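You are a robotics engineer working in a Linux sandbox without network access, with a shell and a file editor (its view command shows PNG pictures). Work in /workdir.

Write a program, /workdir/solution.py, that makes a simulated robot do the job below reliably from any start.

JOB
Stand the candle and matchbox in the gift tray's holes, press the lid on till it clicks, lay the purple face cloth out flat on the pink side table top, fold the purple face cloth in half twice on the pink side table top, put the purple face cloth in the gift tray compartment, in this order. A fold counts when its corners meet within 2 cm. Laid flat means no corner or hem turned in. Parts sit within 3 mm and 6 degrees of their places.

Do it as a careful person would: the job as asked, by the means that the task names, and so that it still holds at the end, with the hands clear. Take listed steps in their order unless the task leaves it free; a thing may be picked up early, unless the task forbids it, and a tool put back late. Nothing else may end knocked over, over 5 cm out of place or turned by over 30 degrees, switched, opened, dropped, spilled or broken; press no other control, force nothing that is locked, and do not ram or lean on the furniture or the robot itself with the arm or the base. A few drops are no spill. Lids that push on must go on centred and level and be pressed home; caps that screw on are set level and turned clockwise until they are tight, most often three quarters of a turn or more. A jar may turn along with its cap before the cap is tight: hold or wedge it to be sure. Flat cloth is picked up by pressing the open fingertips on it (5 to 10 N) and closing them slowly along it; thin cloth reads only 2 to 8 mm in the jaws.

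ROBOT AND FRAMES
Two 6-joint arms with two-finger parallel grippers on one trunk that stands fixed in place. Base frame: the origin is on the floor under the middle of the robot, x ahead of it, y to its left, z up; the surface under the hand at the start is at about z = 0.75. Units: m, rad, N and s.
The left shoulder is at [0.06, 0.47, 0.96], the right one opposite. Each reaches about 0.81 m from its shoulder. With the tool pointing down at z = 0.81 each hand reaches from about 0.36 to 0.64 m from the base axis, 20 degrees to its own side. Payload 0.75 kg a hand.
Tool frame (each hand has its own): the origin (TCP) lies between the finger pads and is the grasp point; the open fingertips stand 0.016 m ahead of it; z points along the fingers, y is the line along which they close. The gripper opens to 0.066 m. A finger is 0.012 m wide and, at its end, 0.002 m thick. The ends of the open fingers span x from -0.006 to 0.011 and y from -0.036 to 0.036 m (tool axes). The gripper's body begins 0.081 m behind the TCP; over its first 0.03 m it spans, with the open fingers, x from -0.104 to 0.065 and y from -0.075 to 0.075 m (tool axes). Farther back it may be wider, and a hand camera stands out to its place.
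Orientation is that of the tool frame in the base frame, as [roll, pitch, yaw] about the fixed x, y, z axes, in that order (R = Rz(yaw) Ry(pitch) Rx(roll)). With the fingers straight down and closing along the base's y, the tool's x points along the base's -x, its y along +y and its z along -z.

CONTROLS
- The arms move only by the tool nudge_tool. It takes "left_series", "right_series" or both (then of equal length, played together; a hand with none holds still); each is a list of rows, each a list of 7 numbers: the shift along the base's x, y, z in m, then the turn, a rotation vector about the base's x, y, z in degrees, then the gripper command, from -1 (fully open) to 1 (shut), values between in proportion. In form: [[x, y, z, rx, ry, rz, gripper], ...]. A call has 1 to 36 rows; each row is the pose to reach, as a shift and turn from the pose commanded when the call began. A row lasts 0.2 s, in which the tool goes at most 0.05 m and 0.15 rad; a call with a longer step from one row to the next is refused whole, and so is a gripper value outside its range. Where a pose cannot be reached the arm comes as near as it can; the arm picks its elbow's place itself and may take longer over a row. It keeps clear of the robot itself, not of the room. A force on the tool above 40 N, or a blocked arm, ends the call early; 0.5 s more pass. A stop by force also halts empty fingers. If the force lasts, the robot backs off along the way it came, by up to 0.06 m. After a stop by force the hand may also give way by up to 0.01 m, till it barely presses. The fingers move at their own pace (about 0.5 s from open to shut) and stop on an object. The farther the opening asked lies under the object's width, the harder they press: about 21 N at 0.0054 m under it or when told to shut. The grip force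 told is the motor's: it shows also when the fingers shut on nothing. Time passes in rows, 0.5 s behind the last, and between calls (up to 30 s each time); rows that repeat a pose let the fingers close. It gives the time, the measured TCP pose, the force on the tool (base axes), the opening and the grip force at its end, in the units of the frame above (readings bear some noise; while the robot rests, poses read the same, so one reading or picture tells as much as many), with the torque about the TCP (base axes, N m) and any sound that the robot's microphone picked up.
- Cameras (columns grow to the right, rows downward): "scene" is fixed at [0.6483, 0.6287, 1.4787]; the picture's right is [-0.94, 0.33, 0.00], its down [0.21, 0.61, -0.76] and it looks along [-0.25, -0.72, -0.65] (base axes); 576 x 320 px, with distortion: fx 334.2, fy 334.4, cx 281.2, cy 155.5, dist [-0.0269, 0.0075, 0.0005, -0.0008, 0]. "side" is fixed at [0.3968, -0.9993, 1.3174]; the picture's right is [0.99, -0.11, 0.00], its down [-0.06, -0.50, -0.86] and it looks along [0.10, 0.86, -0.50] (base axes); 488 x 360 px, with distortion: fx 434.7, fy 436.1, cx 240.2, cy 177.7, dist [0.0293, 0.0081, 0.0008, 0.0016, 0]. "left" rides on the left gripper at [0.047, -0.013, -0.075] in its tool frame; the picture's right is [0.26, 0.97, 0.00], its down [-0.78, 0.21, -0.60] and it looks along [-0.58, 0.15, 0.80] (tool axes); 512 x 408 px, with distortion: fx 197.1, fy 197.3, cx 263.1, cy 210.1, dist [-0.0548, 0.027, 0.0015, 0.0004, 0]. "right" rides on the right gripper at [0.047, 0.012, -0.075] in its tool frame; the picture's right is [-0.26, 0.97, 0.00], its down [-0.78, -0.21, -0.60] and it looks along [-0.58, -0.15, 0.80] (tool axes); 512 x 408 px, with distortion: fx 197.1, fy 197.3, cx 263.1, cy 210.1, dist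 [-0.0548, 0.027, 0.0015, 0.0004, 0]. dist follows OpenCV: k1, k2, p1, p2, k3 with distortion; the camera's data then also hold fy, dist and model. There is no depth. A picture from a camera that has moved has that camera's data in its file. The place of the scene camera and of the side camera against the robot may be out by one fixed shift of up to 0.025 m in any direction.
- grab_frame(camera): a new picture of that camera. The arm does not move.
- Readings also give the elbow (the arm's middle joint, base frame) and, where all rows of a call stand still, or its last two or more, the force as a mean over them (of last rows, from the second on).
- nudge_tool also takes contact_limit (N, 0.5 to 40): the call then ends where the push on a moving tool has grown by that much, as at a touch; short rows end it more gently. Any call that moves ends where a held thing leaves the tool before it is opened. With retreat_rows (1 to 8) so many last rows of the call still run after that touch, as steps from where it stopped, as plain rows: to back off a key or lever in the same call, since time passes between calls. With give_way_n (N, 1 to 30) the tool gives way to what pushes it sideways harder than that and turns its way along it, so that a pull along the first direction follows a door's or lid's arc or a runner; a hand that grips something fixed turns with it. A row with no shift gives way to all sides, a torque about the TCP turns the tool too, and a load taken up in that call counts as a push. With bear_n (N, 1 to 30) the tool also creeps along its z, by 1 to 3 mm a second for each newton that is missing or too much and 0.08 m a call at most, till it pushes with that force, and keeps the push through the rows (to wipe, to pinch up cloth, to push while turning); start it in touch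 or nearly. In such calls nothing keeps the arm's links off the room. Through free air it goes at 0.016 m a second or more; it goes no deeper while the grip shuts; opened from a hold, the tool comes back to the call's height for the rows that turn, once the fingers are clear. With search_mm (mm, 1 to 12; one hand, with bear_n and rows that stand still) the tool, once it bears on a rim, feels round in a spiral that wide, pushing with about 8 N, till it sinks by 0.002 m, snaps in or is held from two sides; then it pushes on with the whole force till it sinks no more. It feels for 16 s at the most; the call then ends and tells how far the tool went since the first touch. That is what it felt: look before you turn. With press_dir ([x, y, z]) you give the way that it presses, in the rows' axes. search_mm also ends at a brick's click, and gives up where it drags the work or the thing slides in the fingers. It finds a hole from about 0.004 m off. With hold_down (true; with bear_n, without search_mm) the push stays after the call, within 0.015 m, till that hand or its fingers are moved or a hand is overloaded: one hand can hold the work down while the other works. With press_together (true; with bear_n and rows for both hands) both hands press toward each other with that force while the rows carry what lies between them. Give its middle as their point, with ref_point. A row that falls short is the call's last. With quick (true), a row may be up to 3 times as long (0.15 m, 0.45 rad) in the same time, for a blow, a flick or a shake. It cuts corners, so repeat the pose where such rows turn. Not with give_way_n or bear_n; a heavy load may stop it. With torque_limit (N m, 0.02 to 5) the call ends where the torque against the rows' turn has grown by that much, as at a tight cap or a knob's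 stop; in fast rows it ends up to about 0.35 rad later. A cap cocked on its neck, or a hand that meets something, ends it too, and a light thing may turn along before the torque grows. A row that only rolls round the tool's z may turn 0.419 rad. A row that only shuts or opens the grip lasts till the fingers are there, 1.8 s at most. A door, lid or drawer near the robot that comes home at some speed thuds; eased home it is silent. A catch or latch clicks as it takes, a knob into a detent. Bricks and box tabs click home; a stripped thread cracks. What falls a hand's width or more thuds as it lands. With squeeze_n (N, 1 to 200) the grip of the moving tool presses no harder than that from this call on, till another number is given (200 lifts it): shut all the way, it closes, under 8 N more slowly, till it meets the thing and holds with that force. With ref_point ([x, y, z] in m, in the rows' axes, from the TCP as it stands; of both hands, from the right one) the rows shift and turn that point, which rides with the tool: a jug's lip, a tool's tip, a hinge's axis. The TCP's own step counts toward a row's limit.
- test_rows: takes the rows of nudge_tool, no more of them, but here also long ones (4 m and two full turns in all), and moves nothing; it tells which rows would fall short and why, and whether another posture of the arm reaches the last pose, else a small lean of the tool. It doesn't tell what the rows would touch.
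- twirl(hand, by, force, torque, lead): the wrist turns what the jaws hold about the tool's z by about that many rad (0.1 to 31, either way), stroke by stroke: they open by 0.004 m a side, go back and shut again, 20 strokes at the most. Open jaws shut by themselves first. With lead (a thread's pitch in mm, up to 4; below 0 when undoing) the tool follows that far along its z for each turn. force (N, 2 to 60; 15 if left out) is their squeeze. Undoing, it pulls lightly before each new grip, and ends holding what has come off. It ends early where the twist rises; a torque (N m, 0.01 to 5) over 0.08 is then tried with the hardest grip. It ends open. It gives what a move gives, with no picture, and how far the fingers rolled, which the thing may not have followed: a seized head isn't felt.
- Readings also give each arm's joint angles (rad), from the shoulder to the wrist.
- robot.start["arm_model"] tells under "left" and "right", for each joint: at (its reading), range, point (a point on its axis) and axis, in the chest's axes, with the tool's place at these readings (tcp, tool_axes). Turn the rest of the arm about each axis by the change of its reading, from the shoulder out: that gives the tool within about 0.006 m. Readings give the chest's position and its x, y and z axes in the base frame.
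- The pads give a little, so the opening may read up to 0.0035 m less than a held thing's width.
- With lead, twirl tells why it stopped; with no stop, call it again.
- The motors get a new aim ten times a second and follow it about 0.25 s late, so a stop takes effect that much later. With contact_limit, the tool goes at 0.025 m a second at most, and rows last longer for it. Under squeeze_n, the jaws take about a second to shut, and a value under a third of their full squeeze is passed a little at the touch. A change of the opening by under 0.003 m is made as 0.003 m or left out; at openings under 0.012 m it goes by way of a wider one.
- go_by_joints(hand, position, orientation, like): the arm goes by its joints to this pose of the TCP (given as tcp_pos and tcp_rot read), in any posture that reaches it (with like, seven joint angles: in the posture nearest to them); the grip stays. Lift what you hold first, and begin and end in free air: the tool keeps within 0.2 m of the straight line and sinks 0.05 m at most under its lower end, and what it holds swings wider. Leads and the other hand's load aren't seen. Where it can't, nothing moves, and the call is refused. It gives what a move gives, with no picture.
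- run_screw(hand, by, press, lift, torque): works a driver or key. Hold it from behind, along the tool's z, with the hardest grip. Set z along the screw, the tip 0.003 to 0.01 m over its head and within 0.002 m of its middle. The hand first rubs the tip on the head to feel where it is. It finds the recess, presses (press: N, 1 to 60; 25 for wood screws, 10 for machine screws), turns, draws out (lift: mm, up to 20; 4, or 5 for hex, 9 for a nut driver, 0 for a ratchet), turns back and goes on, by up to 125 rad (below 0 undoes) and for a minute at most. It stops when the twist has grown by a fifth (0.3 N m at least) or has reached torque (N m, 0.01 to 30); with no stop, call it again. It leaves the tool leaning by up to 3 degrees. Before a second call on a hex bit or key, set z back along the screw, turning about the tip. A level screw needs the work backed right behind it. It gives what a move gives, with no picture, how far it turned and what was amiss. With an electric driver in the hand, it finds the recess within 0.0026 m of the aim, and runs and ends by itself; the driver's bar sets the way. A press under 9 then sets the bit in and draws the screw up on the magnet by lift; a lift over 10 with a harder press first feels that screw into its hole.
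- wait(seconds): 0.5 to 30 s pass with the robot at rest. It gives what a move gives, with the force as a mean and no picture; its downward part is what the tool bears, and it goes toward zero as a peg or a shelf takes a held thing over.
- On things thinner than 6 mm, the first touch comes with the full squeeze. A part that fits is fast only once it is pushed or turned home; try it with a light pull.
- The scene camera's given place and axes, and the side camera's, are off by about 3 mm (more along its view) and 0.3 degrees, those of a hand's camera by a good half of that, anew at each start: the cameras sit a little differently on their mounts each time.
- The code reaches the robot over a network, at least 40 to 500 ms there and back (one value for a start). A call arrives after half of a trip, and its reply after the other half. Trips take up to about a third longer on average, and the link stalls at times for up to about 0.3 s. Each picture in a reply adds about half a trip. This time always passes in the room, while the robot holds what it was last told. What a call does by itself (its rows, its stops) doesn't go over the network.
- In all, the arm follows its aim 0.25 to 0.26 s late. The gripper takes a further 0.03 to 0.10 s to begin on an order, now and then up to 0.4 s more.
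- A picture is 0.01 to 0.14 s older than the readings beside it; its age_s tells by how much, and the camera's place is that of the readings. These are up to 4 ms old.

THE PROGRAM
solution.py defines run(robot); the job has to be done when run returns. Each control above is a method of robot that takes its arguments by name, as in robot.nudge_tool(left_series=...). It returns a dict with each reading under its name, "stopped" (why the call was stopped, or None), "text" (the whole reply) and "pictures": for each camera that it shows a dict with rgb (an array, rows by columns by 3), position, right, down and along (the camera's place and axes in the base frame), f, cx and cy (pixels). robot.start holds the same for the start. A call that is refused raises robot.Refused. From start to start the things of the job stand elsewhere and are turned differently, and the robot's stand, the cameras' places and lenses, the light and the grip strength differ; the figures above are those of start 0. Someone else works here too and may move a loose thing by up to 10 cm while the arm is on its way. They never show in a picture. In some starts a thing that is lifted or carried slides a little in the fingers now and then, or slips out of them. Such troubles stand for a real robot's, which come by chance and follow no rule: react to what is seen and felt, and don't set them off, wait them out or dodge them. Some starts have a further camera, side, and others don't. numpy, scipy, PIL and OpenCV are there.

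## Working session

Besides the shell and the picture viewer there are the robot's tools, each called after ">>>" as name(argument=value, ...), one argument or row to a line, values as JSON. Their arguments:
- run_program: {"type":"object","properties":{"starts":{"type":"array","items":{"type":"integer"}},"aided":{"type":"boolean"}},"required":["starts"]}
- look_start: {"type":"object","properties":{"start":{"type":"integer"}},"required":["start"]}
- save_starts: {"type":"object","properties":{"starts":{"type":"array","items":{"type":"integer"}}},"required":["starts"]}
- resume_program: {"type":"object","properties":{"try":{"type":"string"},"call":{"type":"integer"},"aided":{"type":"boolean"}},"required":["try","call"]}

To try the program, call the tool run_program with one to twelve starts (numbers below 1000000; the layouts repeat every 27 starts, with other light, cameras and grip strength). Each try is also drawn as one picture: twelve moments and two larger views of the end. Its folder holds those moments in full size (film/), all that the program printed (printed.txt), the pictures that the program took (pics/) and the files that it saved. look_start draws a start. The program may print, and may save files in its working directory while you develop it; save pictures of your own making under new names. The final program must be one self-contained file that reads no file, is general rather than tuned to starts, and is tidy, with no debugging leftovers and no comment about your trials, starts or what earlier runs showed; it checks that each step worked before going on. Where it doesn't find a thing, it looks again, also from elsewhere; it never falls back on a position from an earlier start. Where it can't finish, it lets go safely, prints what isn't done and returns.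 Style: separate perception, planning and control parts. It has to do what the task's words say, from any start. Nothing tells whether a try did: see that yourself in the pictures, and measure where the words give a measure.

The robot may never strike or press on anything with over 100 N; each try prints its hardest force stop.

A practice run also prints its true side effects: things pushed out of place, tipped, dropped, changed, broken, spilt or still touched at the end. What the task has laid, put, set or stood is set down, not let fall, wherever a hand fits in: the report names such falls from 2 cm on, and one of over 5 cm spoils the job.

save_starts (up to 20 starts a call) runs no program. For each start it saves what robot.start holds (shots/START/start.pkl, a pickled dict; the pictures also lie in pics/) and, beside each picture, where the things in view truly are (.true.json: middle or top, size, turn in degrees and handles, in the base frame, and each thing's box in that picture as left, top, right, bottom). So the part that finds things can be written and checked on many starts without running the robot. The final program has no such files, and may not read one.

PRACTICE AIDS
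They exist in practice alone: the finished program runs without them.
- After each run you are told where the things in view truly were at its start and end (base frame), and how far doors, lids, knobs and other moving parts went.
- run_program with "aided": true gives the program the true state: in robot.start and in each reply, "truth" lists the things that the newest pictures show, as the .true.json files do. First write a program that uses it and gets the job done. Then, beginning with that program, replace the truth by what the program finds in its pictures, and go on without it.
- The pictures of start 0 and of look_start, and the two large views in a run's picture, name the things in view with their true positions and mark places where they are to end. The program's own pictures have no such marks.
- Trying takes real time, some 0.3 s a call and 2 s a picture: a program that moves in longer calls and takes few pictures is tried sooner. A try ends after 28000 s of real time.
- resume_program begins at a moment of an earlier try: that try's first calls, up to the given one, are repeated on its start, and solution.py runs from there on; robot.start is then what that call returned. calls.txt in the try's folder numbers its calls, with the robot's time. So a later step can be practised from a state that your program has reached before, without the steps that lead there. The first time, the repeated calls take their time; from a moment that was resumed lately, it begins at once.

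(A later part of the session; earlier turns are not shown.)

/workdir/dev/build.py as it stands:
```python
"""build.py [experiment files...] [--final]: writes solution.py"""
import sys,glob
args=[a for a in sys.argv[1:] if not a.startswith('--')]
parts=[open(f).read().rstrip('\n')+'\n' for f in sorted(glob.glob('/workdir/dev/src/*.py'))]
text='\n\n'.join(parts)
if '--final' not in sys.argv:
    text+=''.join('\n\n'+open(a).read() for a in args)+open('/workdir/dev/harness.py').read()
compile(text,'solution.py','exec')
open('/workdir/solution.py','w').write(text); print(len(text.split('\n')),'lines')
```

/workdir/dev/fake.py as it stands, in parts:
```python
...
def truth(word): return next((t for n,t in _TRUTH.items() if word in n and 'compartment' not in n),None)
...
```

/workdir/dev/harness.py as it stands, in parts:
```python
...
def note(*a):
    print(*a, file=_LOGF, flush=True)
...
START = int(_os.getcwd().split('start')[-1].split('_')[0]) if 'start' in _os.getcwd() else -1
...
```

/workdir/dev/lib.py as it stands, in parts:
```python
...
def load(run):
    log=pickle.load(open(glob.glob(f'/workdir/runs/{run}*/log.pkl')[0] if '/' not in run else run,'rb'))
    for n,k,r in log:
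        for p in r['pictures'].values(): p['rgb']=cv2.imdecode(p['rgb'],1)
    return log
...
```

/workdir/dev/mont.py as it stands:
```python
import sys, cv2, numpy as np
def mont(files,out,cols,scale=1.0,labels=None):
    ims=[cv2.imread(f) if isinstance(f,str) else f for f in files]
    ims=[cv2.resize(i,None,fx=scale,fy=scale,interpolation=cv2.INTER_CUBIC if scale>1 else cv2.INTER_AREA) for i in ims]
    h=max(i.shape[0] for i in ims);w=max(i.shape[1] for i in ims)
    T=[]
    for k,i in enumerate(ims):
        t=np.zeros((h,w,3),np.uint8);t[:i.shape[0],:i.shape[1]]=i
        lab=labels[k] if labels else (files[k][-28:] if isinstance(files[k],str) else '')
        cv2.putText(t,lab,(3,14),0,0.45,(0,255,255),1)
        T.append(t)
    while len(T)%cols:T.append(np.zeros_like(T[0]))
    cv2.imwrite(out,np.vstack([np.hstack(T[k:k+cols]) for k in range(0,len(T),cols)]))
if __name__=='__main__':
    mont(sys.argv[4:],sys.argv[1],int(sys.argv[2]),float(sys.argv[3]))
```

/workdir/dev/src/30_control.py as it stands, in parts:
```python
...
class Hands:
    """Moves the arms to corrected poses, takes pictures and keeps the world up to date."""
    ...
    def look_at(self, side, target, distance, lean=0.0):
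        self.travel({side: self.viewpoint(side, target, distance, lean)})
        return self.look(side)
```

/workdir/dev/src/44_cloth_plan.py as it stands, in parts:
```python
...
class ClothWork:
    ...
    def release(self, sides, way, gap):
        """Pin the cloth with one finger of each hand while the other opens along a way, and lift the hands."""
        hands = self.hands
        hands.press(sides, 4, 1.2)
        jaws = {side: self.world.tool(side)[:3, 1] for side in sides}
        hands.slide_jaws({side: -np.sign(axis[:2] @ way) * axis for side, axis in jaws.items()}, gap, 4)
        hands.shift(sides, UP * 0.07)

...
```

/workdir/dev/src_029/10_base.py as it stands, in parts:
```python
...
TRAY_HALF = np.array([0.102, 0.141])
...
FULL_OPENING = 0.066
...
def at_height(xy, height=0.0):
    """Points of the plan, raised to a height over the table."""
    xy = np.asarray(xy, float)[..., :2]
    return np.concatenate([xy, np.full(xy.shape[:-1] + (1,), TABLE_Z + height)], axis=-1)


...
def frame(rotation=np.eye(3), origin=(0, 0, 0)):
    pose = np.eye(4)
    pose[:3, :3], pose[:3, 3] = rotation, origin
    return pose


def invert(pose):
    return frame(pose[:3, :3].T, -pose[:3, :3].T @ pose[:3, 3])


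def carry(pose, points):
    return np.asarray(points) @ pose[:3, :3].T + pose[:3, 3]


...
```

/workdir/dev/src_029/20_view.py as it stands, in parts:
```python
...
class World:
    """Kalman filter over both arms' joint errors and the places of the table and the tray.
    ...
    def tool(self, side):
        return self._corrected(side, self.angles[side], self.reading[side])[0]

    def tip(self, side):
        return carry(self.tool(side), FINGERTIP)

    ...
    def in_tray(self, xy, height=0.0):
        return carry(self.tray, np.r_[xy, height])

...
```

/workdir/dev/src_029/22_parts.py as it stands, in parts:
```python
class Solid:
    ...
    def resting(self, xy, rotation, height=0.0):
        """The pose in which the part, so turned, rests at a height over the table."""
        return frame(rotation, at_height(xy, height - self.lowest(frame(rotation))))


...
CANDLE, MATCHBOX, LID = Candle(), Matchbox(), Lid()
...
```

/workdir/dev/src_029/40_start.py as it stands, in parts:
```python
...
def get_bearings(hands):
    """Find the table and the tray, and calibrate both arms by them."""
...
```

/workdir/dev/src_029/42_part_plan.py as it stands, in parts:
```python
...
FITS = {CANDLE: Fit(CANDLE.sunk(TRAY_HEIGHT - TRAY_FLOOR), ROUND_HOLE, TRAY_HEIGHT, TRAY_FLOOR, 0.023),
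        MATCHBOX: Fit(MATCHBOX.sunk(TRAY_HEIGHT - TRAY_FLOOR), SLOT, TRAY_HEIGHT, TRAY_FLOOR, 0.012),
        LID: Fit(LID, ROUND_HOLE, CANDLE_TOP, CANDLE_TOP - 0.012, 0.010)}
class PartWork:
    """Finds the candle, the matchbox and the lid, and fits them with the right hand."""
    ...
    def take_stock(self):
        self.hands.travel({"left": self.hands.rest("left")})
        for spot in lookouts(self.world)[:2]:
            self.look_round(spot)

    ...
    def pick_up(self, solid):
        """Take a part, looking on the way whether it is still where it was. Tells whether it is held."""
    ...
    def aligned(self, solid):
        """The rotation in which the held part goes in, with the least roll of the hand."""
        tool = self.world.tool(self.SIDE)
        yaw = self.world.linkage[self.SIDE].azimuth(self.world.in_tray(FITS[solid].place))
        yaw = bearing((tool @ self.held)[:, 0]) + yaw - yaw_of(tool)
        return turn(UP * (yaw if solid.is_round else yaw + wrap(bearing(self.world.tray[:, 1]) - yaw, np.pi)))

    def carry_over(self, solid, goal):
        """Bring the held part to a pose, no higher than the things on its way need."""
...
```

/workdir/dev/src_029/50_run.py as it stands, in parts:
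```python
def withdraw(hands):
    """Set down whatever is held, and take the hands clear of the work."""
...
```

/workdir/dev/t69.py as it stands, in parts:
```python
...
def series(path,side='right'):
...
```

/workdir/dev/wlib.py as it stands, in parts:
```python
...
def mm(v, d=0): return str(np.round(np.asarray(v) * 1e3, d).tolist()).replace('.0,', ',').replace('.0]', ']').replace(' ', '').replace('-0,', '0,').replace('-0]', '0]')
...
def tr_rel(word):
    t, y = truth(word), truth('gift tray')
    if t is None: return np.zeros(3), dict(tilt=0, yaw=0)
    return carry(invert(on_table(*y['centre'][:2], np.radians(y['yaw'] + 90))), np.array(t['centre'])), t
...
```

```bash
cd /workdir; cp -r dev/src dev/src_030; cat > dev/droplib.py <<'E'
DROP = dict(armed=None, rng=np.random.default_rng(START_HINT) if 'START_HINT' in globals() else None)
_plain_nudge = Hands._nudge
def _dropping_nudge(s, series, **options):
    """practice only: open the jaws in mid-carry"""
    job = DROP['armed']
    if job and list(series) == ['right'] and len(series['right']) > 5:
        DROP['armed'] = None; rows = [list(r) for r in series['right']]; solid, kind, part = job
        P = part[:3, 3] + np.array(rows)[:, :3]; edge = (np.abs(carry(invert(s.world.tray), P)[:, :2]) - TRAY_HALF).max(axis=1)
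        rng = DROP['rng']
        if kind == 'edge': k = int(np.argmin(np.abs(edge - rng.uniform(-0.005, 0.015))))
        elif kind == 'end': k = len(rows) - int(rng.integers(2, 4))
        else: k = int(rng.integers(2, len(rows) - 1))
        rows = rows[:k + 3]
        for r in rows[k + 1:]: r[6] = -1.0
        note('R DROP', solid.name, kind, k, len(series['right']))
        _plain_nudge(s, {'right': rows}); _plain_nudge(s, {'right': [[0, 0, 0.03, 0, 0, 0, -1.0]]})
        reply = _plain_nudge(s, {'right': [[0, 0, 0, 0, 0, 0, 1.0]] * 3}); reply['stopped'] = 'dropped'
        return reply
    return _plain_nudge(s, series, **options)
Hands._nudge = _dropping_nudge
E
cat > dev/e20.py <<'E'
def run(robot):
    hands = Hands(robot, World(robot.start)); get_bearings(hands); w = hands.world; rng = DROP['rng'] = np.random.default_rng(START)
    parts = PartWork(hands); parts.take_stock(); out = []
    for solid in (CANDLE, MATCHBOX, LID):
        for again in range(3):
            try:
                if not (parts.pick_up(solid) or parts.pick_up(solid)): break
            except Unfinished: break
            DROP['armed'] = (solid, ['edge', 'any', 'end'][(START + again) % 3], w.tool('right') @ parts.held)
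            fit = FITS[solid]; parts.carry_over(solid, solid.resting(w.in_tray(fit.place), parts.aligned(solid), fit.rim + 0.014))
            lost = w.tip('right'); parts.release(FULL_OPENING); views = [hands.look_at('right', at_height(lost), 0.37)]
            t = truth(solid.name); note('R landed', t['tilt'], mm(tr_rel(solid.name)[0]))
            for distance, lean in ((0.25, 0.0), (0.18, 0.2)): views.append(hands.look_at('right', np.array(t['centre']), distance, lean))
            out.append(dict(name=solid.name, truth=dict(_TRUTH), tray=w.tray, table=w.table, lost=lost,
                views=[dict(rgb=cv2.imencode('.png', v.rgb)[1], pose=v.pose, focal=v.focal, centre=v.centre, dist=v.distortion, hidden=np.packbits(v.hidden)) for v in views]))
            _pk.dump(out, open('drops.pkl', 'wb')); parts.poses[solid] = frame(origin=t['centre'])
            if t['tilt'] > 6: break
    withdraw(hands)
E
python3 dev/build.py dev/wlib.py dev/droplib.py dev/e20.py; python3 - <<'E'
exec(open('/workdir/dev/lib.py').read())
log=load('030_start89')
for t in log[57][2]['truth']:
    if 'candle' in t['name'] or 'match' in t['name']: print(t)
E
```

```text
2195 lines
{'name': 'lavender tin candle', 'centre': [0.387, -0.348, 0.786], 'size': [0.056, 0.056, 0.052], 'yaw': 7.0, 'tilt': 37, 'foot_top_z': [0.747, 0.826]}
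{'name': 'teal matchbox', 'centre': [0.302, -0.418, 0.768], 'size': [0.053, 0.015, 0.037], 'yaw': 175.0, 'tilt': 0, 'foot_top_z': [0.75, 0.787]}
{'name': 'candle tin', 'centre': [0.287, 0.639, 0.763], 'size': [0.058, 0.056, 0.026], 'yaw': -90.0, 'tilt': 0, 'foot_top_z': [0.75, 0.776]}
```

>>> run_program(
  starts=[91,92,93,94,95,96,97,98,99,100,101,102],
  aided=true,
)

```text
start 91: the program ran to its end; ended at 176 s after 143 calls; force stops 0; side effects: none; picture: runs/032_start91/film.png
truly, at the start (base frame, m): lavender tin candle middle [0.572, -0.059, 0.776], turned -2.0 degrees; teal matchbox middle [0.33, -0.413, 0.768], turned -153.0 degrees; gold tin lid middle [0.536, -0.3, 0.758], turned 99.0 degrees; purple face cloth middle [0.452, -0.496, 0.772], its own corners [[0.476, -0.423, 0.756], [0.398, -0.486, 0.753], [0.435, -0.637, 0.753], [0.548, -0.442, 0.755]], 33% lying open; pink side table top top [0.483, -0.058, 0.75], turned -90.0 degrees; gift tray compartment top [0.362, -0.141, 0.755], turned -90.0 degrees; pink glass bead middle [0.394, 0.567, 0.757], turned -50.0 degrees; green glass bead middle [0.413, 0.587, 0.756], turned -10.0 degrees; purple glass bead middle [0.428, 0.574, 0.756], turned 50.0 degrees; yellow glass bead middle [0.425, 0.609, 0.756], turned -70.0 degrees; green resin bow middle [0.394, 0.593, 0.752], turned -110.0 degrees; cream glass bead middle [0.44, 0.604, 0.755], turned 30.0 degrees; brown resin bow middle [0.408, 0.61, 0.752], turned -15.0 degrees; green paint tube cap middle [0.607, 0.579, 0.911], turned 178.0 degrees; grey glass bead middle [0.424, 0.626, 0.756], turned -90.0 degrees; black resin bow middle [0.445, 0.586, 0.752], turned 10.0 degrees
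truly, at the end (base frame, m): lavender tin candle middle [0.445, -0.222, 0.8], turned -10.0 degrees; teal matchbox middle [0.306, -0.281, 0.784], turned -90.0 degrees; gold tin lid middle [0.404, -0.279, 0.78], turned 103.0 degrees; purple face cloth middle [0.452, -0.496, 0.772], its own corners [[0.476, -0.423, 0.756], [0.398, -0.486, 0.753], [0.435, -0.637, 0.753], [0.548, -0.442, 0.755]], 33% lying open; pink side table top top [0.483, -0.058, 0.75], turned -90.0 degrees; gift tray compartment top [0.362, -0.141, 0.755], turned -90.0 degrees; wooden gift tray middle [0.362, -0.18, 0.762], turned -90.0 degrees; small film bag middle [0.443, 0.506, 0.752]; pink table drawer middle [0.377, 0.387, 0.675], slid to 0.0 (shut 0.0, open 0.21); snow globe middle [0.619, 0.475, 0.894], turned -90.0 degrees; steel tweezers middle [0.268, 0.592, 0.754], turned 1.0 degrees; boxed eraser middle [0.606, 0.356, 0.782], turned -94.0 degrees; clear craft case lid middle [0.631, 0.341, 0.82], turned to -0.0 degrees (shut 0.0, open 170.0); pink bauble middle [0.605, 0.28, 0.785], turned -90.0 degrees; tweezers leaf middle [0.255, 0.601, 0.755], turned to -0.0 degrees (shut 6.0, open 0.0); upper organiser drawer middle [0.616, 0.477, 0.816], slid to 0.0 (shut 0.0, open 0.062)
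truly, parts that move: pink table drawer slides from 0 (shut) to 210 (open) mm: 0 at the start, 0 to 0 on the way, 0 at the end; tweezers leaf turns from 6 (shut) to 0 (open) degrees: -0 at the start, -0 to -0 on the way, -0 at the end; clear craft case lid turns from 0 (shut) to 170 (open) degrees: -0 at the start, -0 to -0 on the way, -0 at the end; upper organiser drawer slides from 0 (shut) to 62 (open) mm: 0 at the start, 0 to 0 on the way, 0 at the end
calls 143 real 196

start 92: the program ran to its end; ended at 125 s after 92 calls; force stops 0; side effects: none; picture: runs/032_start92/film.png
truly, at the start (base frame, m): lavender tin candle middle [0.619, -0.122, 0.776], turned 81.0 degrees; teal matchbox middle [0.317, -0.469, 0.768], turned -46.0 degrees; gold tin lid middle [0.604, -0.251, 0.758], turned -112.0 degrees; purple face cloth middle [0.502, -0.498, 0.771], its own corners [[0.516, -0.424, 0.755], [0.446, -0.495, 0.753], [0.494, -0.639, 0.753], [0.592, -0.428, 0.754]], 34% lying open; pink side table top top [0.483, -0.058, 0.75], turned -90.0 degrees; gift tray compartment top [0.362, -0.141, 0.755], turned -90.0 degrees; wooden gift tray middle [0.362, -0.18, 0.762], turned -90.0 degrees; toy frog middle [0.652, 0.053, 0.814], turned -104.0 degrees; toy mouse middle [0.658, 0.104, 0.803], turned -104.0 degrees; toy duck middle [0.66, 0.138, 0.792], turned -98.0 degrees; toy crab middle [0.648, 0.176, 0.797], turned -98.0 degrees; toy owl middle [0.712, 0.051, 0.846], turned -104.0 degrees
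truly, at the end (base frame, m): lavender tin candle middle [0.403, -0.286, 0.792], turned 79.0 degrees; teal matchbox middle [0.286, -0.294, 0.781], turned 63.0 degrees; gold tin lid middle [0.446, -0.268, 0.8], turned -122.0 degrees; purple face cloth middle [0.502, -0.498, 0.771], its own corners [[0.516, -0.424, 0.755], [0.446, -0.495, 0.753], [0.494, -0.639, 0.753], [0.592, -0.428, 0.754]], 34% lying open; pink side table top top [0.483, -0.058, 0.75], turned -90.0 degrees; gift tray compartment top [0.362, -0.142, 0.755], turned -90.0 degrees; wooden gift tray middle [0.362, -0.181, 0.762], turned -90.0 degrees; small film bag middle [0.444, 0.506, 0.752]; snow globe middle [0.62, 0.475, 0.894], turned -90.0 degrees; steel tweezers middle [0.268, 0.592, 0.754], turned 1.0 degrees; boxed eraser middle [0.606, 0.356, 0.782], turned -94.0 degrees; tweezers leaf middle [0.255, 0.6, 0.755], turned to -0.0 degrees (shut 6.0, open 0.0); clear craft case lid middle [0.631, 0.341, 0.82], turned to -0.0 degrees (shut 0.0, open 170.0); pink bauble middle [0.605, 0.28, 0.785], turned -90.0 degrees; upper organiser drawer middle [0.616, 0.477, 0.816], slid to 0.0 (shut 0.0, open 0.062); clear craft case middle [0.644, 0.341, 0.82], turned -90.0 degrees
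truly, parts that move: tweezers leaf turns from 6 (shut) to 0 (open) degrees: -0 at the start, -0 to -0 on the way, -0 at the end; clear craft case lid turns from 0 (shut) to 170 (open) degrees: -0 at the start, -0 to -0 on the way, -0 at the end; upper organiser drawer slides from 0 (shut) to 62 (open) mm: 0 at the start, 0 to 0 on the way, 0 at the end
calls 92 real 129

start 93: the program ran to its end; ended at 141 s after 127 calls; force stops 0; side effects: none; picture: runs/032_start93/film.png
truly, at the start (base frame, m): lavender tin candle middle [0.64, -0.086, 0.776], turned -71.0 degrees; teal matchbox middle [0.347, -0.428, 0.768], turned -59.0 degrees; gold tin lid middle [0.588, -0.286, 0.758], turned -105.0 degrees; purple face cloth middle [0.577, -0.506, 0.771], its own corners [[0.577, -0.429, 0.753], [0.525, -0.514, 0.753], [0.612, -0.644, 0.753], [0.648, -0.421, 0.754]], 34% lying open; pink side table top top [0.533, -0.058, 0.75], turned -90.0 degrees; gift tray compartment top [0.412, -0.141, 0.755], turned -90.0 degrees; curled wax shaving middle [0.413, 0.596, 0.751], turned 50.0 degrees; curled wax shaving middle [0.415, 0.586, 0.751], turned 45.0 degrees; pink glass bead middle [0.444, 0.567, 0.757], turned -50.0 degrees; curled wax shaving middle [0.421, 0.58, 0.751], turned 47.0 degrees; curled wax shaving middle [0.41, 0.611, 0.751], turned 33.0 degrees; curled wax shaving middle [0.405, 0.567, 0.751], turned 0.0 degrees; curled wax shaving middle [0.388, 0.568, 0.751], turned 105.0 degrees; curled wax shaving middle [0.378, 0.579, 0.751], turned -2.0 degrees; curled wax shaving middle [0.402, 0.618, 0.751], turned 21.0 degrees; curled wax shaving middle [0.379, 0.568, 0.751], turned 81.0 degrees
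truly, at the end (base frame, m): lavender tin candle middle [0.574, -0.205, 0.778], turned -96.0 degrees; teal matchbox middle [0.368, -0.356, 0.757], turned 24.0 degrees; gold tin lid middle [0.454, -0.279, 0.78], turned -153.0 degrees; purple face cloth middle [0.577, -0.506, 0.771], its own corners [[0.577, -0.429, 0.753], [0.525, -0.514, 0.753], [0.612, -0.644, 0.753], [0.648, -0.421, 0.754]], 34% lying open; pink side table top top [0.533, -0.058, 0.75], turned -90.0 degrees; gift tray compartment top [0.412, -0.141, 0.755], turned -90.0 degrees; wooden gift tray middle [0.412, -0.18, 0.762], turned -90.0 degrees; small film bag middle [0.494, 0.506, 0.752]; pink table drawer middle [0.427, 0.387, 0.675], slid to 0.0 (shut 0.0, open 0.21); steel tweezers middle [0.318, 0.592, 0.754], turned 1.0 degrees; snow globe middle [0.67, 0.475, 0.894], turned -90.0 degrees; boxed eraser middle [0.656, 0.356, 0.782], turned -94.0 degrees; clear craft case lid middle [0.681, 0.341, 0.82], turned to -0.0 degrees (shut 0.0, open 170.0); pink bauble middle [0.655, 0.28, 0.785], turned -90.0 degrees; upper organiser drawer middle [0.666, 0.477, 0.816], slid to 0.0 (shut 0.0, open 0.062); candle tin middle [0.337, 0.639, 0.763], turned -90.0 degrees
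truly, parts that move: pink table drawer slides from 0 (shut) to 210 (open) mm: 0 at the start, 0 to 0 on the way, 0 at the end; clear craft case lid turns from 0 (shut) to 170 (open) degrees: -0 at the start, -0 to -0 on the way, -0 at the end; upper organiser drawer slides from 0 (shut) to 62 (open) mm: 0 at the start, 0 to 0 on the way, 0 at the end; tweezers leaf turns from 6 (shut) to 0 (open) degrees: -0 at the start, -0 to -0 on the way, -0 at the end
calls 127 real 165

start 94: the program ran to its end; ended at 129 s after 116 calls; force stops 0; side effects: none; picture: runs/032_start94/film.png
truly, at the start (base frame, m): lavender tin candle middle [0.597, -0.165, 0.776], turned 7.0 degrees; teal matchbox middle [0.432, -0.46, 0.768], turned -12.0 degrees; gold tin lid middle [0.618, -0.264, 0.758], turned -89.0 degrees; purple face cloth middle [0.53, -0.465, 0.771], its own corners [[0.507, -0.391, 0.757], [0.481, -0.494, 0.753], [0.599, -0.588, 0.753], [0.577, -0.368, 0.754]], 33% lying open; pink side table top top [0.533, -0.058, 0.75], turned -90.0 degrees; gift tray compartment top [0.412, -0.141, 0.755], turned -90.0 degrees; wooden gift tray middle [0.412, -0.18, 0.762], turned -90.0 degrees; toy frog middle [0.702, 0.053, 0.814], turned -104.0 degrees; toy mouse middle [0.708, 0.104, 0.803], turned -104.0 degrees; toy duck middle [0.71, 0.138, 0.792], turned -98.0 degrees; toy crab middle [0.698, 0.176, 0.797], turned -98.0 degrees; toy owl middle [0.762, 0.051, 0.846], turned -104.0 degrees; toy pig middle [0.761, 0.099, 0.847], turned -104.0 degrees; clear display stand middle [0.734, 0.126, 0.783], turned -90.0 degrees; toy lamb middle [0.698, 0.212, 0.796], turned -98.0 degrees; toy chick middle [0.762, 0.148, 0.847], turned -104.0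 degrees
truly, at the end (base frame, m): lavender tin candle middle [0.45, -0.286, 0.791], turned 1.0 degrees; teal matchbox middle [0.356, -0.28, 0.773], turned 89.0 degrees; gold tin lid middle [0.526, -0.268, 0.774], turned -96.0 degrees; purple face cloth middle [0.53, -0.465, 0.771], its own corners [[0.506, -0.391, 0.757], [0.481, -0.494, 0.753], [0.599, -0.588, 0.753], [0.577, -0.368, 0.754]], 33% lying open; pink side table top top [0.533, -0.058, 0.75], turned -90.0 degrees; gift tray compartment top [0.412, -0.142, 0.755], turned -90.0 degrees; wooden gift tray middle [0.412, -0.181, 0.762], turned -90.0 degrees; small film bag middle [0.494, 0.506, 0.752]; snow globe middle [0.67, 0.475, 0.894], turned -90.0 degrees; boxed eraser middle [0.656, 0.356, 0.782], turned -94.0 degrees; clear craft case lid middle [0.681, 0.341, 0.82], turned to -0.0 degrees (shut 0.0, open 170.0); pink bauble middle [0.655, 0.28, 0.785], turned -90.0 degrees; upper organiser drawer middle [0.666, 0.477, 0.816], slid to 0.0 (shut 0.0, open 0.062); clear craft case middle [0.694, 0.341, 0.82], turned -90.0 degrees; pale pink case lid middle [0.718, 0.382, 0.842], turned to 0.0 degrees (shut 0.0, open 170.0); bright pink case lid middle [0.718, 0.296, 0.847], turned to 0.0 degrees (shut 0.0, open 170.0)
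truly, parts that move: clear craft case lid turns from 0 (shut) to 170 (open) degrees: -0 at the start, -0 to -0 on the way, -0 at the end; upper organiser drawer slides from 0 (shut) to 62 (open) mm: 0 at the start, 0 to 0 on the way, 0 at the end; pale pink case lid turns from 0 (shut) to 170 (open) degrees: 0 at the start, 0 to 0 on the way, 0 at the end; bright pink case lid turns from 0 (shut) to 170 (open) degrees: 0 at the start, 0 to 0 on the way, 0 at the end; lower organiser drawer slides from 0 (shut) to 62 (open) mm: 0 at the start, 0 to 0 on the way, 0 at the end
calls 116 real 152

start 95: the program ran to its end; ended at 83 s after 69 calls; force stops 0; side effects: none; picture: runs/032_start95/film.png
truly, at the start (base frame, m): lavender tin candle middle [0.649, -0.109, 0.776], turned 65.0 degrees; teal matchbox middle [0.324, -0.379, 0.768], turned 130.0 degrees; gold tin lid middle [0.637, -0.201, 0.758], turned 77.0 degrees; purple face cloth middle [0.514, -0.456, 0.771], its own corners [[0.515, -0.375, 0.757], [0.46, -0.462, 0.753], [0.536, -0.597, 0.753], [0.589, -0.377, 0.755]], 34% lying open; pink side table top top [0.533, -0.058, 0.75], turned -90.0 degrees; gift tray compartment top [0.412, -0.141, 0.755], turned -90.0 degrees; wooden gift tray middle [0.412, -0.18, 0.762], turned -90.0 degrees; toy frog middle [0.702, 0.053, 0.814], turned -104.0 degrees; toy mouse middle [0.708, 0.104, 0.803], turned -104.0 degrees; toy crab middle [0.698, 0.176, 0.797], turned -98.0 degrees; toy duck middle [0.71, 0.138, 0.792], turned -98.0 degrees; toy owl middle [0.762, 0.051, 0.846], turned -104.0 degrees; toy lamb middle [0.698, 0.212, 0.796], turned -98.0 degrees; toy pig middle [0.761, 0.099, 0.847], turned -104.0 degrees; pink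 bauble middle [0.655, 0.28, 0.785], turned -90.0 degrees; clear display stand middle [0.734, 0.126, 0.783], turned -90.0 degrees
truly, at the end (base frame, m): lavender tin candle middle [0.45, -0.286, 0.792], turned 52.0 degrees; teal matchbox middle [0.324, -0.379, 0.768], turned 130.0 degrees; gold tin lid middle [0.533, -0.274, 0.771], turned 114.0 degrees; purple face cloth middle [0.514, -0.456, 0.771], its own corners [[0.515, -0.375, 0.757], [0.46, -0.462, 0.753], [0.536, -0.597, 0.753], [0.589, -0.377, 0.755]], 34% lying open; pink side table top top [0.533, -0.058, 0.75], turned -90.0 degrees; gift tray compartment top [0.412, -0.142, 0.755], turned -90.0 degrees; wooden gift tray middle [0.412, -0.181, 0.762], turned -90.0 degrees; small film bag middle [0.493, 0.506, 0.752]; steel tweezers middle [0.318, 0.592, 0.754], turned 1.0 degrees; snow globe middle [0.669, 0.475, 0.894], turned -90.0 degrees; boxed eraser middle [0.656, 0.356, 0.782], turned -94.0 degrees; clear craft case lid middle [0.681, 0.341, 0.82], turned to -0.0 degrees (shut 0.0, open 170.0); pink bauble middle [0.655, 0.28, 0.785], turned -90.0 degrees; candle tin middle [0.337, 0.639, 0.763], turned -90.0 degrees; upper organiser drawer middle [0.666, 0.477, 0.816], slid to 0.0 (shut 0.0, open 0.062); clear craft case middle [0.694, 0.341, 0.82], turned -90.0 degrees
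truly, parts that move: clear craft case lid turns from 0 (shut) to 170 (open) degrees: -0 at the start, -0 to -0 on the way, -0 at the end; upper organiser drawer slides from 0 (shut) to 62 (open) mm: 0 at the start, 0 to 0 on the way, 0 at the end; pale pink case lid turns from 0 (shut) to 170 (open) degrees: 0 at the start, 0 to 0 on the way, 0 at the end
calls 69 real 96

start 96: the program ran to its end; ended at 112 s after 100 calls; force stops 0; side effects: none; picture: runs/032_start96/film.png
truly, at the start (base frame, m): lavender tin candle middle [0.663, -0.146, 0.776], turned 1.0 degrees; teal matchbox middle [0.371, -0.4, 0.768], turned -13.0 degrees; gold tin lid middle [0.603, -0.279, 0.758], turned -44.0 degrees; purple face cloth middle [0.552, -0.462, 0.77], its own corners [[0.533, -0.394, 0.754], [0.498, -0.489, 0.753], [0.619, -0.602, 0.753], [0.593, -0.352, 0.753]], 37% lying open; pink side table top top [0.533, -0.058, 0.75], turned -90.0 degrees; gift tray compartment top [0.412, -0.141, 0.755], turned -90.0 degrees; wooden gift tray middle [0.412, -0.18, 0.762], turned -90.0 degrees; toy frog middle [0.702, 0.053, 0.814], turned -104.0 degrees; toy mouse middle [0.708, 0.104, 0.803], turned -104.0 degrees; toy crab middle [0.698, 0.176, 0.797], turned -98.0 degrees; toy duck middle [0.71, 0.138, 0.792], turned -98.0 degrees; toy lamb middle [0.698, 0.212, 0.796], turned -98.0 degrees; pink bauble middle [0.655, 0.28, 0.785], turned -90.0 degrees; toy owl middle [0.762, 0.051, 0.846], turned -104.0 degrees; toy pig middle [0.761, 0.099, 0.847], turned -104.0 degrees; clear display stand middle [0.734, 0.126, 0.783], turned -90.0 degrees
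truly, at the end (base frame, m): lavender tin candle middle [0.572, -0.207, 0.778], turned -85.0 degrees; teal matchbox middle [0.378, -0.356, 0.757], turned 32.0 degrees; gold tin lid middle [0.593, -0.297, 0.758], turned -138.0 degrees; purple face cloth middle [0.552, -0.462, 0.77], its own corners [[0.533, -0.394, 0.754], [0.498, -0.489, 0.753], [0.619, -0.602, 0.753], [0.593, -0.352, 0.753]], 37% lying open; pink side table top top [0.533, -0.058, 0.75], turned -90.0 degrees; gift tray compartment top [0.412, -0.141, 0.755], turned -90.0 degrees; wooden gift tray middle [0.412, -0.18, 0.762], turned -90.0 degrees; small film bag middle [0.493, 0.506, 0.752]; snow globe middle [0.669, 0.475, 0.894], turned -90.0 degrees; boxed eraser middle [0.656, 0.356, 0.782], turned -94.0 degrees; clear craft case lid middle [0.681, 0.341, 0.82], turned to -0.0 degrees (shut 0.0, open 170.0); pink bauble middle [0.655, 0.28, 0.785], turned -90.0 degrees; upper organiser drawer middle [0.666, 0.477, 0.816], slid to 0.0 (shut 0.0, open 0.062); clear craft case middle [0.694, 0.341, 0.82], turned -90.0 degrees; candle tin middle [0.337, 0.639, 0.763], turned -90.0 degrees; pale pink case lid middle [0.718, 0.382, 0.842], turned to 0.0 degrees (shut 0.0, open 170.0)
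truly, parts that move: clear craft case lid turns from 0 (shut) to 170 (open) degrees: -0 at the start, -0 to -0 on the way, -0 at the end; upper organiser drawer slides from 0 (shut) to 62 (open) mm: 0 at the start, 0 to 0 on the way, 0 at the end; pale pink case lid turns from 0 (shut) to 170 (open) degrees: 0 at the start, 0 to 0 on the way, 0 at the end
calls 100 real 126

start 97: the program ran to its end; ended at 281 s after 181 calls; force stops 0; side effects: none; picture: runs/032_start97/film.png
truly, at the start (base frame, m): lavender tin candle middle [0.594, -0.072, 0.776], turned -84.0 degrees; teal matchbox middle [0.34, -0.372, 0.768], turned 28.0 degrees; gold tin lid middle [0.61, -0.277, 0.758], turned -91.0 degrees; purple face cloth middle [0.614, -0.489, 0.772], its own corners [[0.621, -0.413, 0.753], [0.563, -0.491, 0.753], [0.626, -0.63, 0.753], [0.702, -0.422, 0.754]], 33% lying open; pink side table top top [0.533, -0.058, 0.75], turned -90.0 degrees; gift tray compartment top [0.412, -0.141, 0.755], turned -90.0 degrees; curled wax shaving middle [0.413, 0.597, 0.751], turned 50.0 degrees; curled wax shaving middle [0.415, 0.586, 0.751], turned 45.0 degrees; curled wax shaving middle [0.41, 0.611, 0.751], turned 33.0 degrees; pink glass bead middle [0.444, 0.567, 0.757], turned -50.0 degrees; curled wax shaving middle [0.421, 0.58, 0.751], turned 47.0 degrees; curled wax shaving middle [0.402, 0.618, 0.751], turned 21.0 degrees; curled wax shaving middle [0.377, 0.579, 0.751], turned -2.0 degrees; curled wax shaving middle [0.405, 0.567, 0.751], turned 0.0 degrees; curled wax shaving middle [0.388, 0.568, 0.751], turned 105.0 degrees; curled wax shaving middle [0.378, 0.615, 0.751], turned 53.0 degrees
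truly, at the end (base frame, m): lavender tin candle middle [0.47, -0.257, 0.8], turned -90.0 degrees; teal matchbox middle [0.356, -0.279, 0.782], turned 90.0 degrees; gold tin lid middle [0.511, -0.336, 0.773], turned 151.0 degrees; purple face cloth middle [0.614, -0.489, 0.772], its own corners [[0.621, -0.413, 0.753], [0.563, -0.491, 0.753], [0.626, -0.63, 0.753], [0.702, -0.422, 0.754]], 33% lying open; pink side table top top [0.533, -0.058, 0.75], turned -90.0 degrees; gift tray compartment top [0.412, -0.141, 0.755], turned -90.0 degrees; wooden gift tray middle [0.412, -0.18, 0.762], turned -90.0 degrees; small film bag middle [0.493, 0.506, 0.752]; pink table drawer middle [0.427, 0.387, 0.675], slid to 0.0 (shut 0.0, open 0.21); steel tweezers middle [0.318, 0.592, 0.754], turned 1.0 degrees; snow globe middle [0.669, 0.475, 0.894], turned -90.0 degrees; tweezers leaf middle [0.305, 0.601, 0.755], turned to -0.0 degrees (shut 6.0, open 0.0); boxed eraser middle [0.656, 0.356, 0.782], turned -94.0 degrees; clear craft case lid middle [0.681, 0.341, 0.82], turned to -0.0 degrees (shut 0.0, open 170.0); pink bauble middle [0.655, 0.28, 0.785], turned -90.0 degrees; teal mini stamp middle [0.663, 0.399, 0.782], turned -90.0 degrees
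truly, parts that move: pink table drawer slides from 0 (shut) to 210 (open) mm: 0 at the start, 0 to 0 on the way, 0 at the end; tweezers leaf turns from 6 (shut) to 0 (open) degrees: -0 at the start, -0 to -0 on the way, -0 at the end; clear craft case lid turns from 0 (shut) to 170 (open) degrees: -0 at the start, -0 to -0 on the way, -0 at the end
calls 181 real 288

start 98: the program ran to its end; ended at 228 s after 154 calls; force stops 0; side effects: none; picture: runs/032_start98/film.png
truly, at the start (base frame, m): lavender tin candle middle [0.548, -0.247, 0.776], turned -179.0 degrees; teal matchbox middle [0.355, -0.398, 0.768], turned -119.0 degrees; gold tin lid middle [0.586, -0.123, 0.758], turned -67.0 degrees; purple face cloth middle [0.496, -0.488, 0.773], its own corners [[0.477, -0.419, 0.756], [0.457, -0.518, 0.753], [0.565, -0.615, 0.753], [0.517, -0.406, 0.753]], 31% lying open; pink side table top top [0.483, -0.058, 0.75], turned -90.0 degrees; gift tray compartment top [0.362, -0.141, 0.755], turned -90.0 degrees; wooden gift tray middle [0.362, -0.18, 0.762], turned -90.0 degrees; toy frog middle [0.652, 0.053, 0.814], turned -104.0 degrees; toy mouse middle [0.658, 0.104, 0.803], turned -104.0 degrees; toy duck middle [0.66, 0.138, 0.792], turned -98.0 degrees; toy crab middle [0.648, 0.176, 0.797], turned -98.0 degrees; toy owl middle [0.712, 0.051, 0.846], turned -104.0 degrees; toy pig middle [0.711, 0.099, 0.847], turned -104.0 degrees
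truly, at the end (base frame, m): lavender tin candle middle [0.491, -0.197, 0.786], turned 161.0 degrees; teal matchbox middle [0.306, -0.279, 0.773], turned -90.0 degrees; gold tin lid middle [0.404, -0.279, 0.78], turned -66.0 degrees; purple face cloth middle [0.496, -0.488, 0.773], its own corners [[0.477, -0.419, 0.756], [0.457, -0.518, 0.753], [0.565, -0.615, 0.753], [0.517, -0.406, 0.753]], 31% lying open; pink side table top top [0.483, -0.058, 0.75], turned -90.0 degrees; gift tray compartment top [0.362, -0.141, 0.755], turned -90.0 degrees; wooden gift tray middle [0.362, -0.18, 0.762], turned -90.0 degrees; small film bag middle [0.443, 0.506, 0.752]; steel tweezers middle [0.268, 0.592, 0.754], turned 1.0 degrees; snow globe middle [0.619, 0.475, 0.894], turned -90.0 degrees; boxed eraser middle [0.606, 0.356, 0.782], turned -94.0 degrees; clear craft case lid middle [0.631, 0.341, 0.82], turned to -0.0 degrees (shut 0.0, open 170.0); pink bauble middle [0.605, 0.28, 0.785], turned -90.0 degrees; candle tin middle [0.287, 0.639, 0.763], turned -90.0 degrees; upper organiser drawer middle [0.616, 0.477, 0.816], slid to 0.0 (shut 0.0, open 0.062); clear craft case middle [0.644, 0.341, 0.82], turned -90.0 degrees
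truly, parts that move: clear craft case lid turns from 0 (shut) to 170 (open) degrees: -0 at the start, -0 to -0 on the way, -0 at the end; upper organiser drawer slides from 0 (shut) to 62 (open) mm: 0 at the start, 0 to 0 on the way, 0 at the end; tweezers leaf turns from 6 (shut) to 0 (open) degrees: -0 at the start, -0 to -0 on the way, -0 at the end; pale pink case lid turns from 0 (shut) to 170 (open) degrees: 0 at the start, 0 to 0 on the way, 0 at the end
calls 154 real 225

start 99: the program ran to its end; ended at 138 s after 85 calls; force stops 0; side effects: none; picture: runs/032_start99/film.png
truly, at the start (base frame, m): lavender tin candle middle [0.615, -0.088, 0.776], turned 7.0 degrees; teal matchbox middle [0.627, -0.298, 0.768], turned 114.0 degrees; gold tin lid middle [0.604, -0.207, 0.758], turned 0.0 degrees; purple face cloth middle [0.515, -0.473, 0.771], its own corners [[0.521, -0.395, 0.753], [0.464, -0.477, 0.753], [0.53, -0.614, 0.753], [0.598, -0.395, 0.754]], 34% lying open; pink side table top top [0.533, -0.058, 0.75], turned -90.0 degrees; gift tray compartment top [0.412, -0.141, 0.755], turned -90.0 degrees; curled wax shaving middle [0.402, 0.618, 0.751], turned 21.0 degrees; curled wax shaving middle [0.41, 0.611, 0.751], turned 33.0 degrees; curled wax shaving middle [0.378, 0.615, 0.751], turned 53.0 degrees; curled wax shaving middle [0.413, 0.597, 0.751], turned 50.0 degrees; curled wax shaving middle [0.387, 0.631, 0.751], turned 26.0 degrees; candle tin middle [0.337, 0.639, 0.763], turned -90.0 degrees; curled wax shaving middle [0.415, 0.586, 0.751], turned 45.0 degrees; curled wax shaving middle [0.409, 0.63, 0.751], turned 43.0 degrees; curled wax shaving middle [0.374, 0.627, 0.751], turned 78.0 degrees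; curled wax shaving middle [0.377, 0.579, 0.751], turned -2.0 degrees
truly, at the end (base frame, m): lavender tin candle middle [0.567, -0.215, 0.784], turned -13.0 degrees; teal matchbox middle [0.573, -0.298, 0.776], turned 80.0 degrees; gold tin lid middle [0.621, -0.206, 0.758], turned -1.0 degrees; purple face cloth middle [0.515, -0.473, 0.771], its own corners [[0.521, -0.395, 0.753], [0.464, -0.477, 0.753], [0.53, -0.614, 0.753], [0.598, -0.395, 0.754]], 34% lying open; pink side table top top [0.533, -0.058, 0.75], turned -90.0 degrees; gift tray compartment top [0.412, -0.141, 0.755], turned -90.0 degrees; wooden gift tray middle [0.412, -0.18, 0.762], turned -90.0 degrees; small film bag middle [0.493, 0.506, 0.752]; pink table drawer middle [0.427, 0.387, 0.675], slid to 0.0 (shut 0.0, open 0.21); steel tweezers middle [0.318, 0.592, 0.754], turned 1.0 degrees; snow globe middle [0.669, 0.475, 0.894], turned -90.0 degrees; tweezers leaf middle [0.305, 0.601, 0.755], turned to -0.0 degrees (shut 6.0, open 0.0); boxed eraser middle [0.656, 0.356, 0.782], turned -94.0 degrees; clear craft case lid middle [0.681, 0.341, 0.82], turned to -0.0 degrees (shut 0.0, open 170.0); pink bauble middle [0.655, 0.28, 0.785], turned -90.0 degrees; upper organiser drawer middle [0.666, 0.477, 0.816], slid to 0.0 (shut 0.0, open 0.062)
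truly, parts that move: pink table drawer slides from 0 (shut) to 210 (open) mm: 0 at the start, 0 to 0 on the way, 0 at the end; tweezers leaf turns from 6 (shut) to 0 (open) degrees: -0 at the start, -0 to -0 on the way, -0 at the end; clear craft case lid turns from 0 (shut) to 170 (open) degrees: -0 at the start, -0 to -0 on the way, -0 at the end; upper organiser drawer slides from 0 (shut) to 62 (open) mm: 0 at the start, 0 to 0 on the way, 0 at the end
calls 85 real 132

start 100: the program ran to its end; ended at 144 s after 118 calls; force stops 0; side effects: none; picture: runs/032_start100/film.png
truly, at the start (base frame, m): lavender tin candle middle [0.594, -0.069, 0.776], turned -102.0 degrees; teal matchbox middle [0.342, -0.371, 0.768], turned 27.0 degrees; gold tin lid middle [0.43, -0.407, 0.758], turned 90.0 degrees; purple face cloth middle [0.564, -0.435, 0.771], its own corners [[0.564, -0.357, 0.753], [0.51, -0.441, 0.753], [0.59, -0.574, 0.753], [0.64, -0.352, 0.754]], 34% lying open; pink side table top top [0.533, -0.058, 0.75], turned -90.0 degrees; gift tray compartment top [0.412, -0.141, 0.755], turned -90.0 degrees; pink glass bead middle [0.444, 0.567, 0.757], turned -50.0 degrees; curled wax shaving middle [0.415, 0.586, 0.751], turned 45.0 degrees; curled wax shaving middle [0.405, 0.567, 0.751], turned 0.0 degrees; curled wax shaving middle [0.421, 0.58, 0.751], turned 47.0 degrees; curled wax shaving middle [0.413, 0.597, 0.751], turned 50.0 degrees; curled wax shaving middle [0.388, 0.568, 0.751], turned 105.0 degrees; curled wax shaving middle [0.419, 0.566, 0.751], turned 38.0 degrees; curled wax shaving middle [0.377, 0.579, 0.751], turned -2.0 degrees; curled wax shaving middle [0.379, 0.568, 0.751], turned 81.0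 degrees; curled wax shaving middle [0.41, 0.611, 0.751], turned 33.0 degrees
truly, at the end (base frame, m): lavender tin candle middle [0.476, -0.212, 0.79], turned -122.0 degrees; teal matchbox middle [0.356, -0.279, 0.773], turned 90.0 degrees; gold tin lid middle [0.448, -0.332, 0.775], turned 106.0 degrees; purple face cloth middle [0.564, -0.435, 0.771], its own corners [[0.564, -0.357, 0.753], [0.51, -0.441, 0.753], [0.59, -0.574, 0.753], [0.64, -0.352, 0.754]], 34% lying open; pink side table top top [0.533, -0.058, 0.75], turned -90.0 degrees; gift tray compartment top [0.412, -0.141, 0.755], turned -90.0 degrees; wooden gift tray middle [0.412, -0.18, 0.762], turned -90.0 degrees; small film bag middle [0.493, 0.506, 0.752]; snow globe middle [0.669, 0.475, 0.894], turned -90.0 degrees; steel tweezers middle [0.318, 0.592, 0.754], turned 1.0 degrees; boxed eraser middle [0.656, 0.356, 0.782], turned -94.0 degrees; clear craft case lid middle [0.681, 0.341, 0.82], turned to -0.0 degrees (shut 0.0, open 170.0); pink bauble middle [0.655, 0.28, 0.785], turned -90.0 degrees; upper organiser drawer middle [0.666, 0.477, 0.816], slid to 0.0 (shut 0.0, open 0.062); clear craft case middle [0.694, 0.341, 0.82], turned -90.0 degrees; candle tin middle [0.337, 0.639, 0.763], turned -90.0 degrees
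truly, parts that move: tweezers leaf turns from 6 (shut) to 0 (open) degrees: -0 at the start, -0 to -0 on the way, -0 at the end; clear craft case lid turns from 0 (shut) to 170 (open) degrees: -0 at the start, -0 to -0 on the way, -0 at the end; upper organiser drawer slides from 0 (shut) to 62 (open) mm: 0 at the start, 0 to 0 on the way, 0 at the end
calls 118 real 160

start 101: the program ran to its end; ended at 103 s after 79 calls; force stops 0; side effects: none; picture: runs/032_start101/film.png
truly, at the start (base frame, m): lavender tin candle middle [0.539, -0.08, 0.776], turned -169.0 degrees; teal matchbox middle [0.388, -0.494, 0.768], turned -29.0 degrees; gold tin lid middle [0.527, -0.295, 0.758], turned -174.0 degrees; purple face cloth middle [0.484, -0.473, 0.771], its own corners [[0.472, -0.391, 0.756], [0.439, -0.481, 0.753], [0.559, -0.587, 0.753], [0.542, -0.376, 0.754]], 32% lying open; pink side table top top [0.483, -0.058, 0.75], turned -90.0 degrees; gift tray compartment top [0.362, -0.141, 0.755], turned -90.0 degrees; pink glass bead middle [0.394, 0.567, 0.757], turned -50.0 degrees; green glass bead middle [0.413, 0.587, 0.756], turned -10.0 degrees; purple glass bead middle [0.428, 0.574, 0.756], turned 50.0 degrees; yellow glass bead middle [0.425, 0.609, 0.756], turned -70.0 degrees; green resin bow middle [0.394, 0.593, 0.752], turned -110.0 degrees; cream glass bead middle [0.44, 0.604, 0.755], turned 30.0 degrees; brown resin bow middle [0.408, 0.61, 0.752], turned -15.0 degrees; black resin bow middle [0.445, 0.586, 0.752], turned 10.0 degrees; grey glass bead middle [0.424, 0.626, 0.756], turned -90.0 degrees; curled wax shaving middle [0.371, 0.58, 0.751], turned 47.0 degrees
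truly, at the end (base frame, m): lavender tin candle middle [0.402, -0.286, 0.792], turned 175.0 degrees; teal matchbox middle [0.289, -0.297, 0.781], turned 78.0 degrees; gold tin lid middle [0.499, -0.291, 0.758], turned -25.0 degrees; purple face cloth middle [0.484, -0.473, 0.771], its own corners [[0.472, -0.391, 0.756], [0.439, -0.481, 0.753], [0.559, -0.587, 0.753], [0.542, -0.376, 0.754]], 32% lying open; pink side table top top [0.483, -0.058, 0.75], turned -90.0 degrees; gift tray compartment top [0.362, -0.142, 0.755], turned -90.0 degrees; wooden gift tray middle [0.362, -0.181, 0.762], turned -90.0 degrees; pink table drawer middle [0.377, 0.387, 0.675], slid to 0.0 (shut 0.0, open 0.21); pink glass bead middle [0.394, 0.567, 0.757], turned -50.0 degrees; snow globe middle [0.62, 0.475, 0.894], turned -90.0 degrees; boxed eraser middle [0.606, 0.356, 0.782], turned -94.0 degrees; clear craft case lid middle [0.631, 0.341, 0.82], turned to -0.0 degrees (shut 0.0, open 170.0); pink bauble middle [0.605, 0.28, 0.785], turned -90.0 degrees; upper organiser drawer middle [0.616, 0.477, 0.816], slid to 0.0 (shut 0.0, open 0.062); clear craft case middle [0.644, 0.341, 0.82], turned -90.0 degrees; pale pink case lid middle [0.668, 0.382, 0.842], turned to 0.0 degrees (shut 0.0, open 170.0)
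truly, parts that move: pink table drawer slides from 0 (shut) to 210 (open) mm: 0 at the start, 0 to 0 on the way, 0 at the end; clear craft case lid turns from 0 (shut) to 170 (open) degrees: -0 at the start, -0 to -0 on the way, -0 at the end; upper organiser drawer slides from 0 (shut) to 62 (open) mm: 0 at the start, 0 to 0 on the way, 0 at the end; pale pink case lid turns from 0 (shut) to 170 (open) degrees: 0 at the start, 0 to 0 on the way, 0 at the end; bright pink case lid turns from 0 (shut) to 170 (open) degrees: 0 at the start, 0 to 0 on the way, 0 at the end; lower organiser drawer slides from 0 (shut) to 62 (open) mm: 0 at the start, 0 to 0 on the way, 0 at the end
calls 79 real 117

start 102: the program ran to its end; ended at 105 s after 82 calls; force stops 0; side effects: none; picture: runs/032_start102/film.png
truly, at the start (base frame, m): lavender tin candle middle [0.667, -0.186, 0.776], turned 136.0 degrees; teal matchbox middle [0.421, -0.473, 0.768], turned -77.0 degrees; gold tin lid middle [0.574, -0.276, 0.758], turned 77.0 degrees; purple face cloth middle [0.618, -0.431, 0.772], its own corners [[0.62, -0.35, 0.755], [0.569, -0.438, 0.753], [0.639, -0.57, 0.753], [0.694, -0.356, 0.756]], 33% lying open; pink side table top top [0.533, -0.058, 0.75], turned -90.0 degrees; gift tray compartment top [0.412, -0.141, 0.755], turned -90.0 degrees; wooden gift tray middle [0.412, -0.18, 0.762], turned -90.0 degrees; toy frog middle [0.702, 0.053, 0.814], turned -104.0 degrees
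truly, at the end (base frame, m): lavender tin candle middle [0.554, -0.192, 0.778], turned 95.0 degrees; teal matchbox middle [0.395, -0.354, 0.757], turned 22.0 degrees; gold tin lid middle [0.6, -0.319, 0.758], turned 132.0 degrees; purple face cloth middle [0.618, -0.432, 0.772], its own corners [[0.618, -0.349, 0.755], [0.569, -0.438, 0.753], [0.639, -0.57, 0.753], [0.695, -0.355, 0.756]], 33% lying open; pink side table top top [0.533, -0.058, 0.75], turned -90.0 degrees; gift tray compartment top [0.412, -0.141, 0.755], turned -90.0 degrees; wooden gift tray middle [0.412, -0.18, 0.762], turned -90.0 degrees; small film bag middle [0.493, 0.506, 0.752]; steel tweezers middle [0.318, 0.592, 0.754], turned 1.0 degrees; snow globe middle [0.669, 0.475, 0.894], turned -90.0 degrees; tweezers leaf middle [0.305, 0.601, 0.755], turned to -0.0 degrees (shut 6.0, open 0.0); boxed eraser middle [0.656, 0.356, 0.782], turned -94.0 degrees; clear craft case lid middle [0.681, 0.341, 0.82], turned to -0.0 degrees (shut 0.0, open 170.0); pink bauble middle [0.655, 0.28, 0.785], turned -90.0 degrees; upper organiser drawer middle [0.666, 0.477, 0.816], slid to 0.0 (shut 0.0, open 0.062); candle tin middle [0.337, 0.639, 0.763], turned -90.0 degrees
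truly, parts that move: tweezers leaf turns from 6 (shut) to 0 (open) degrees: -0 at the start, -0 to -0 on the way, -0 at the end; clear craft case lid turns from 0 (shut) to 170 (open) degrees: -0 at the start, -0 to -0 on the way, -0 at the end; upper organiser drawer slides from 0 (shut) to 62 (open) mm: 0 at the start, 0 to 0 on the way, 0 at the end
calls 82 real 116
```

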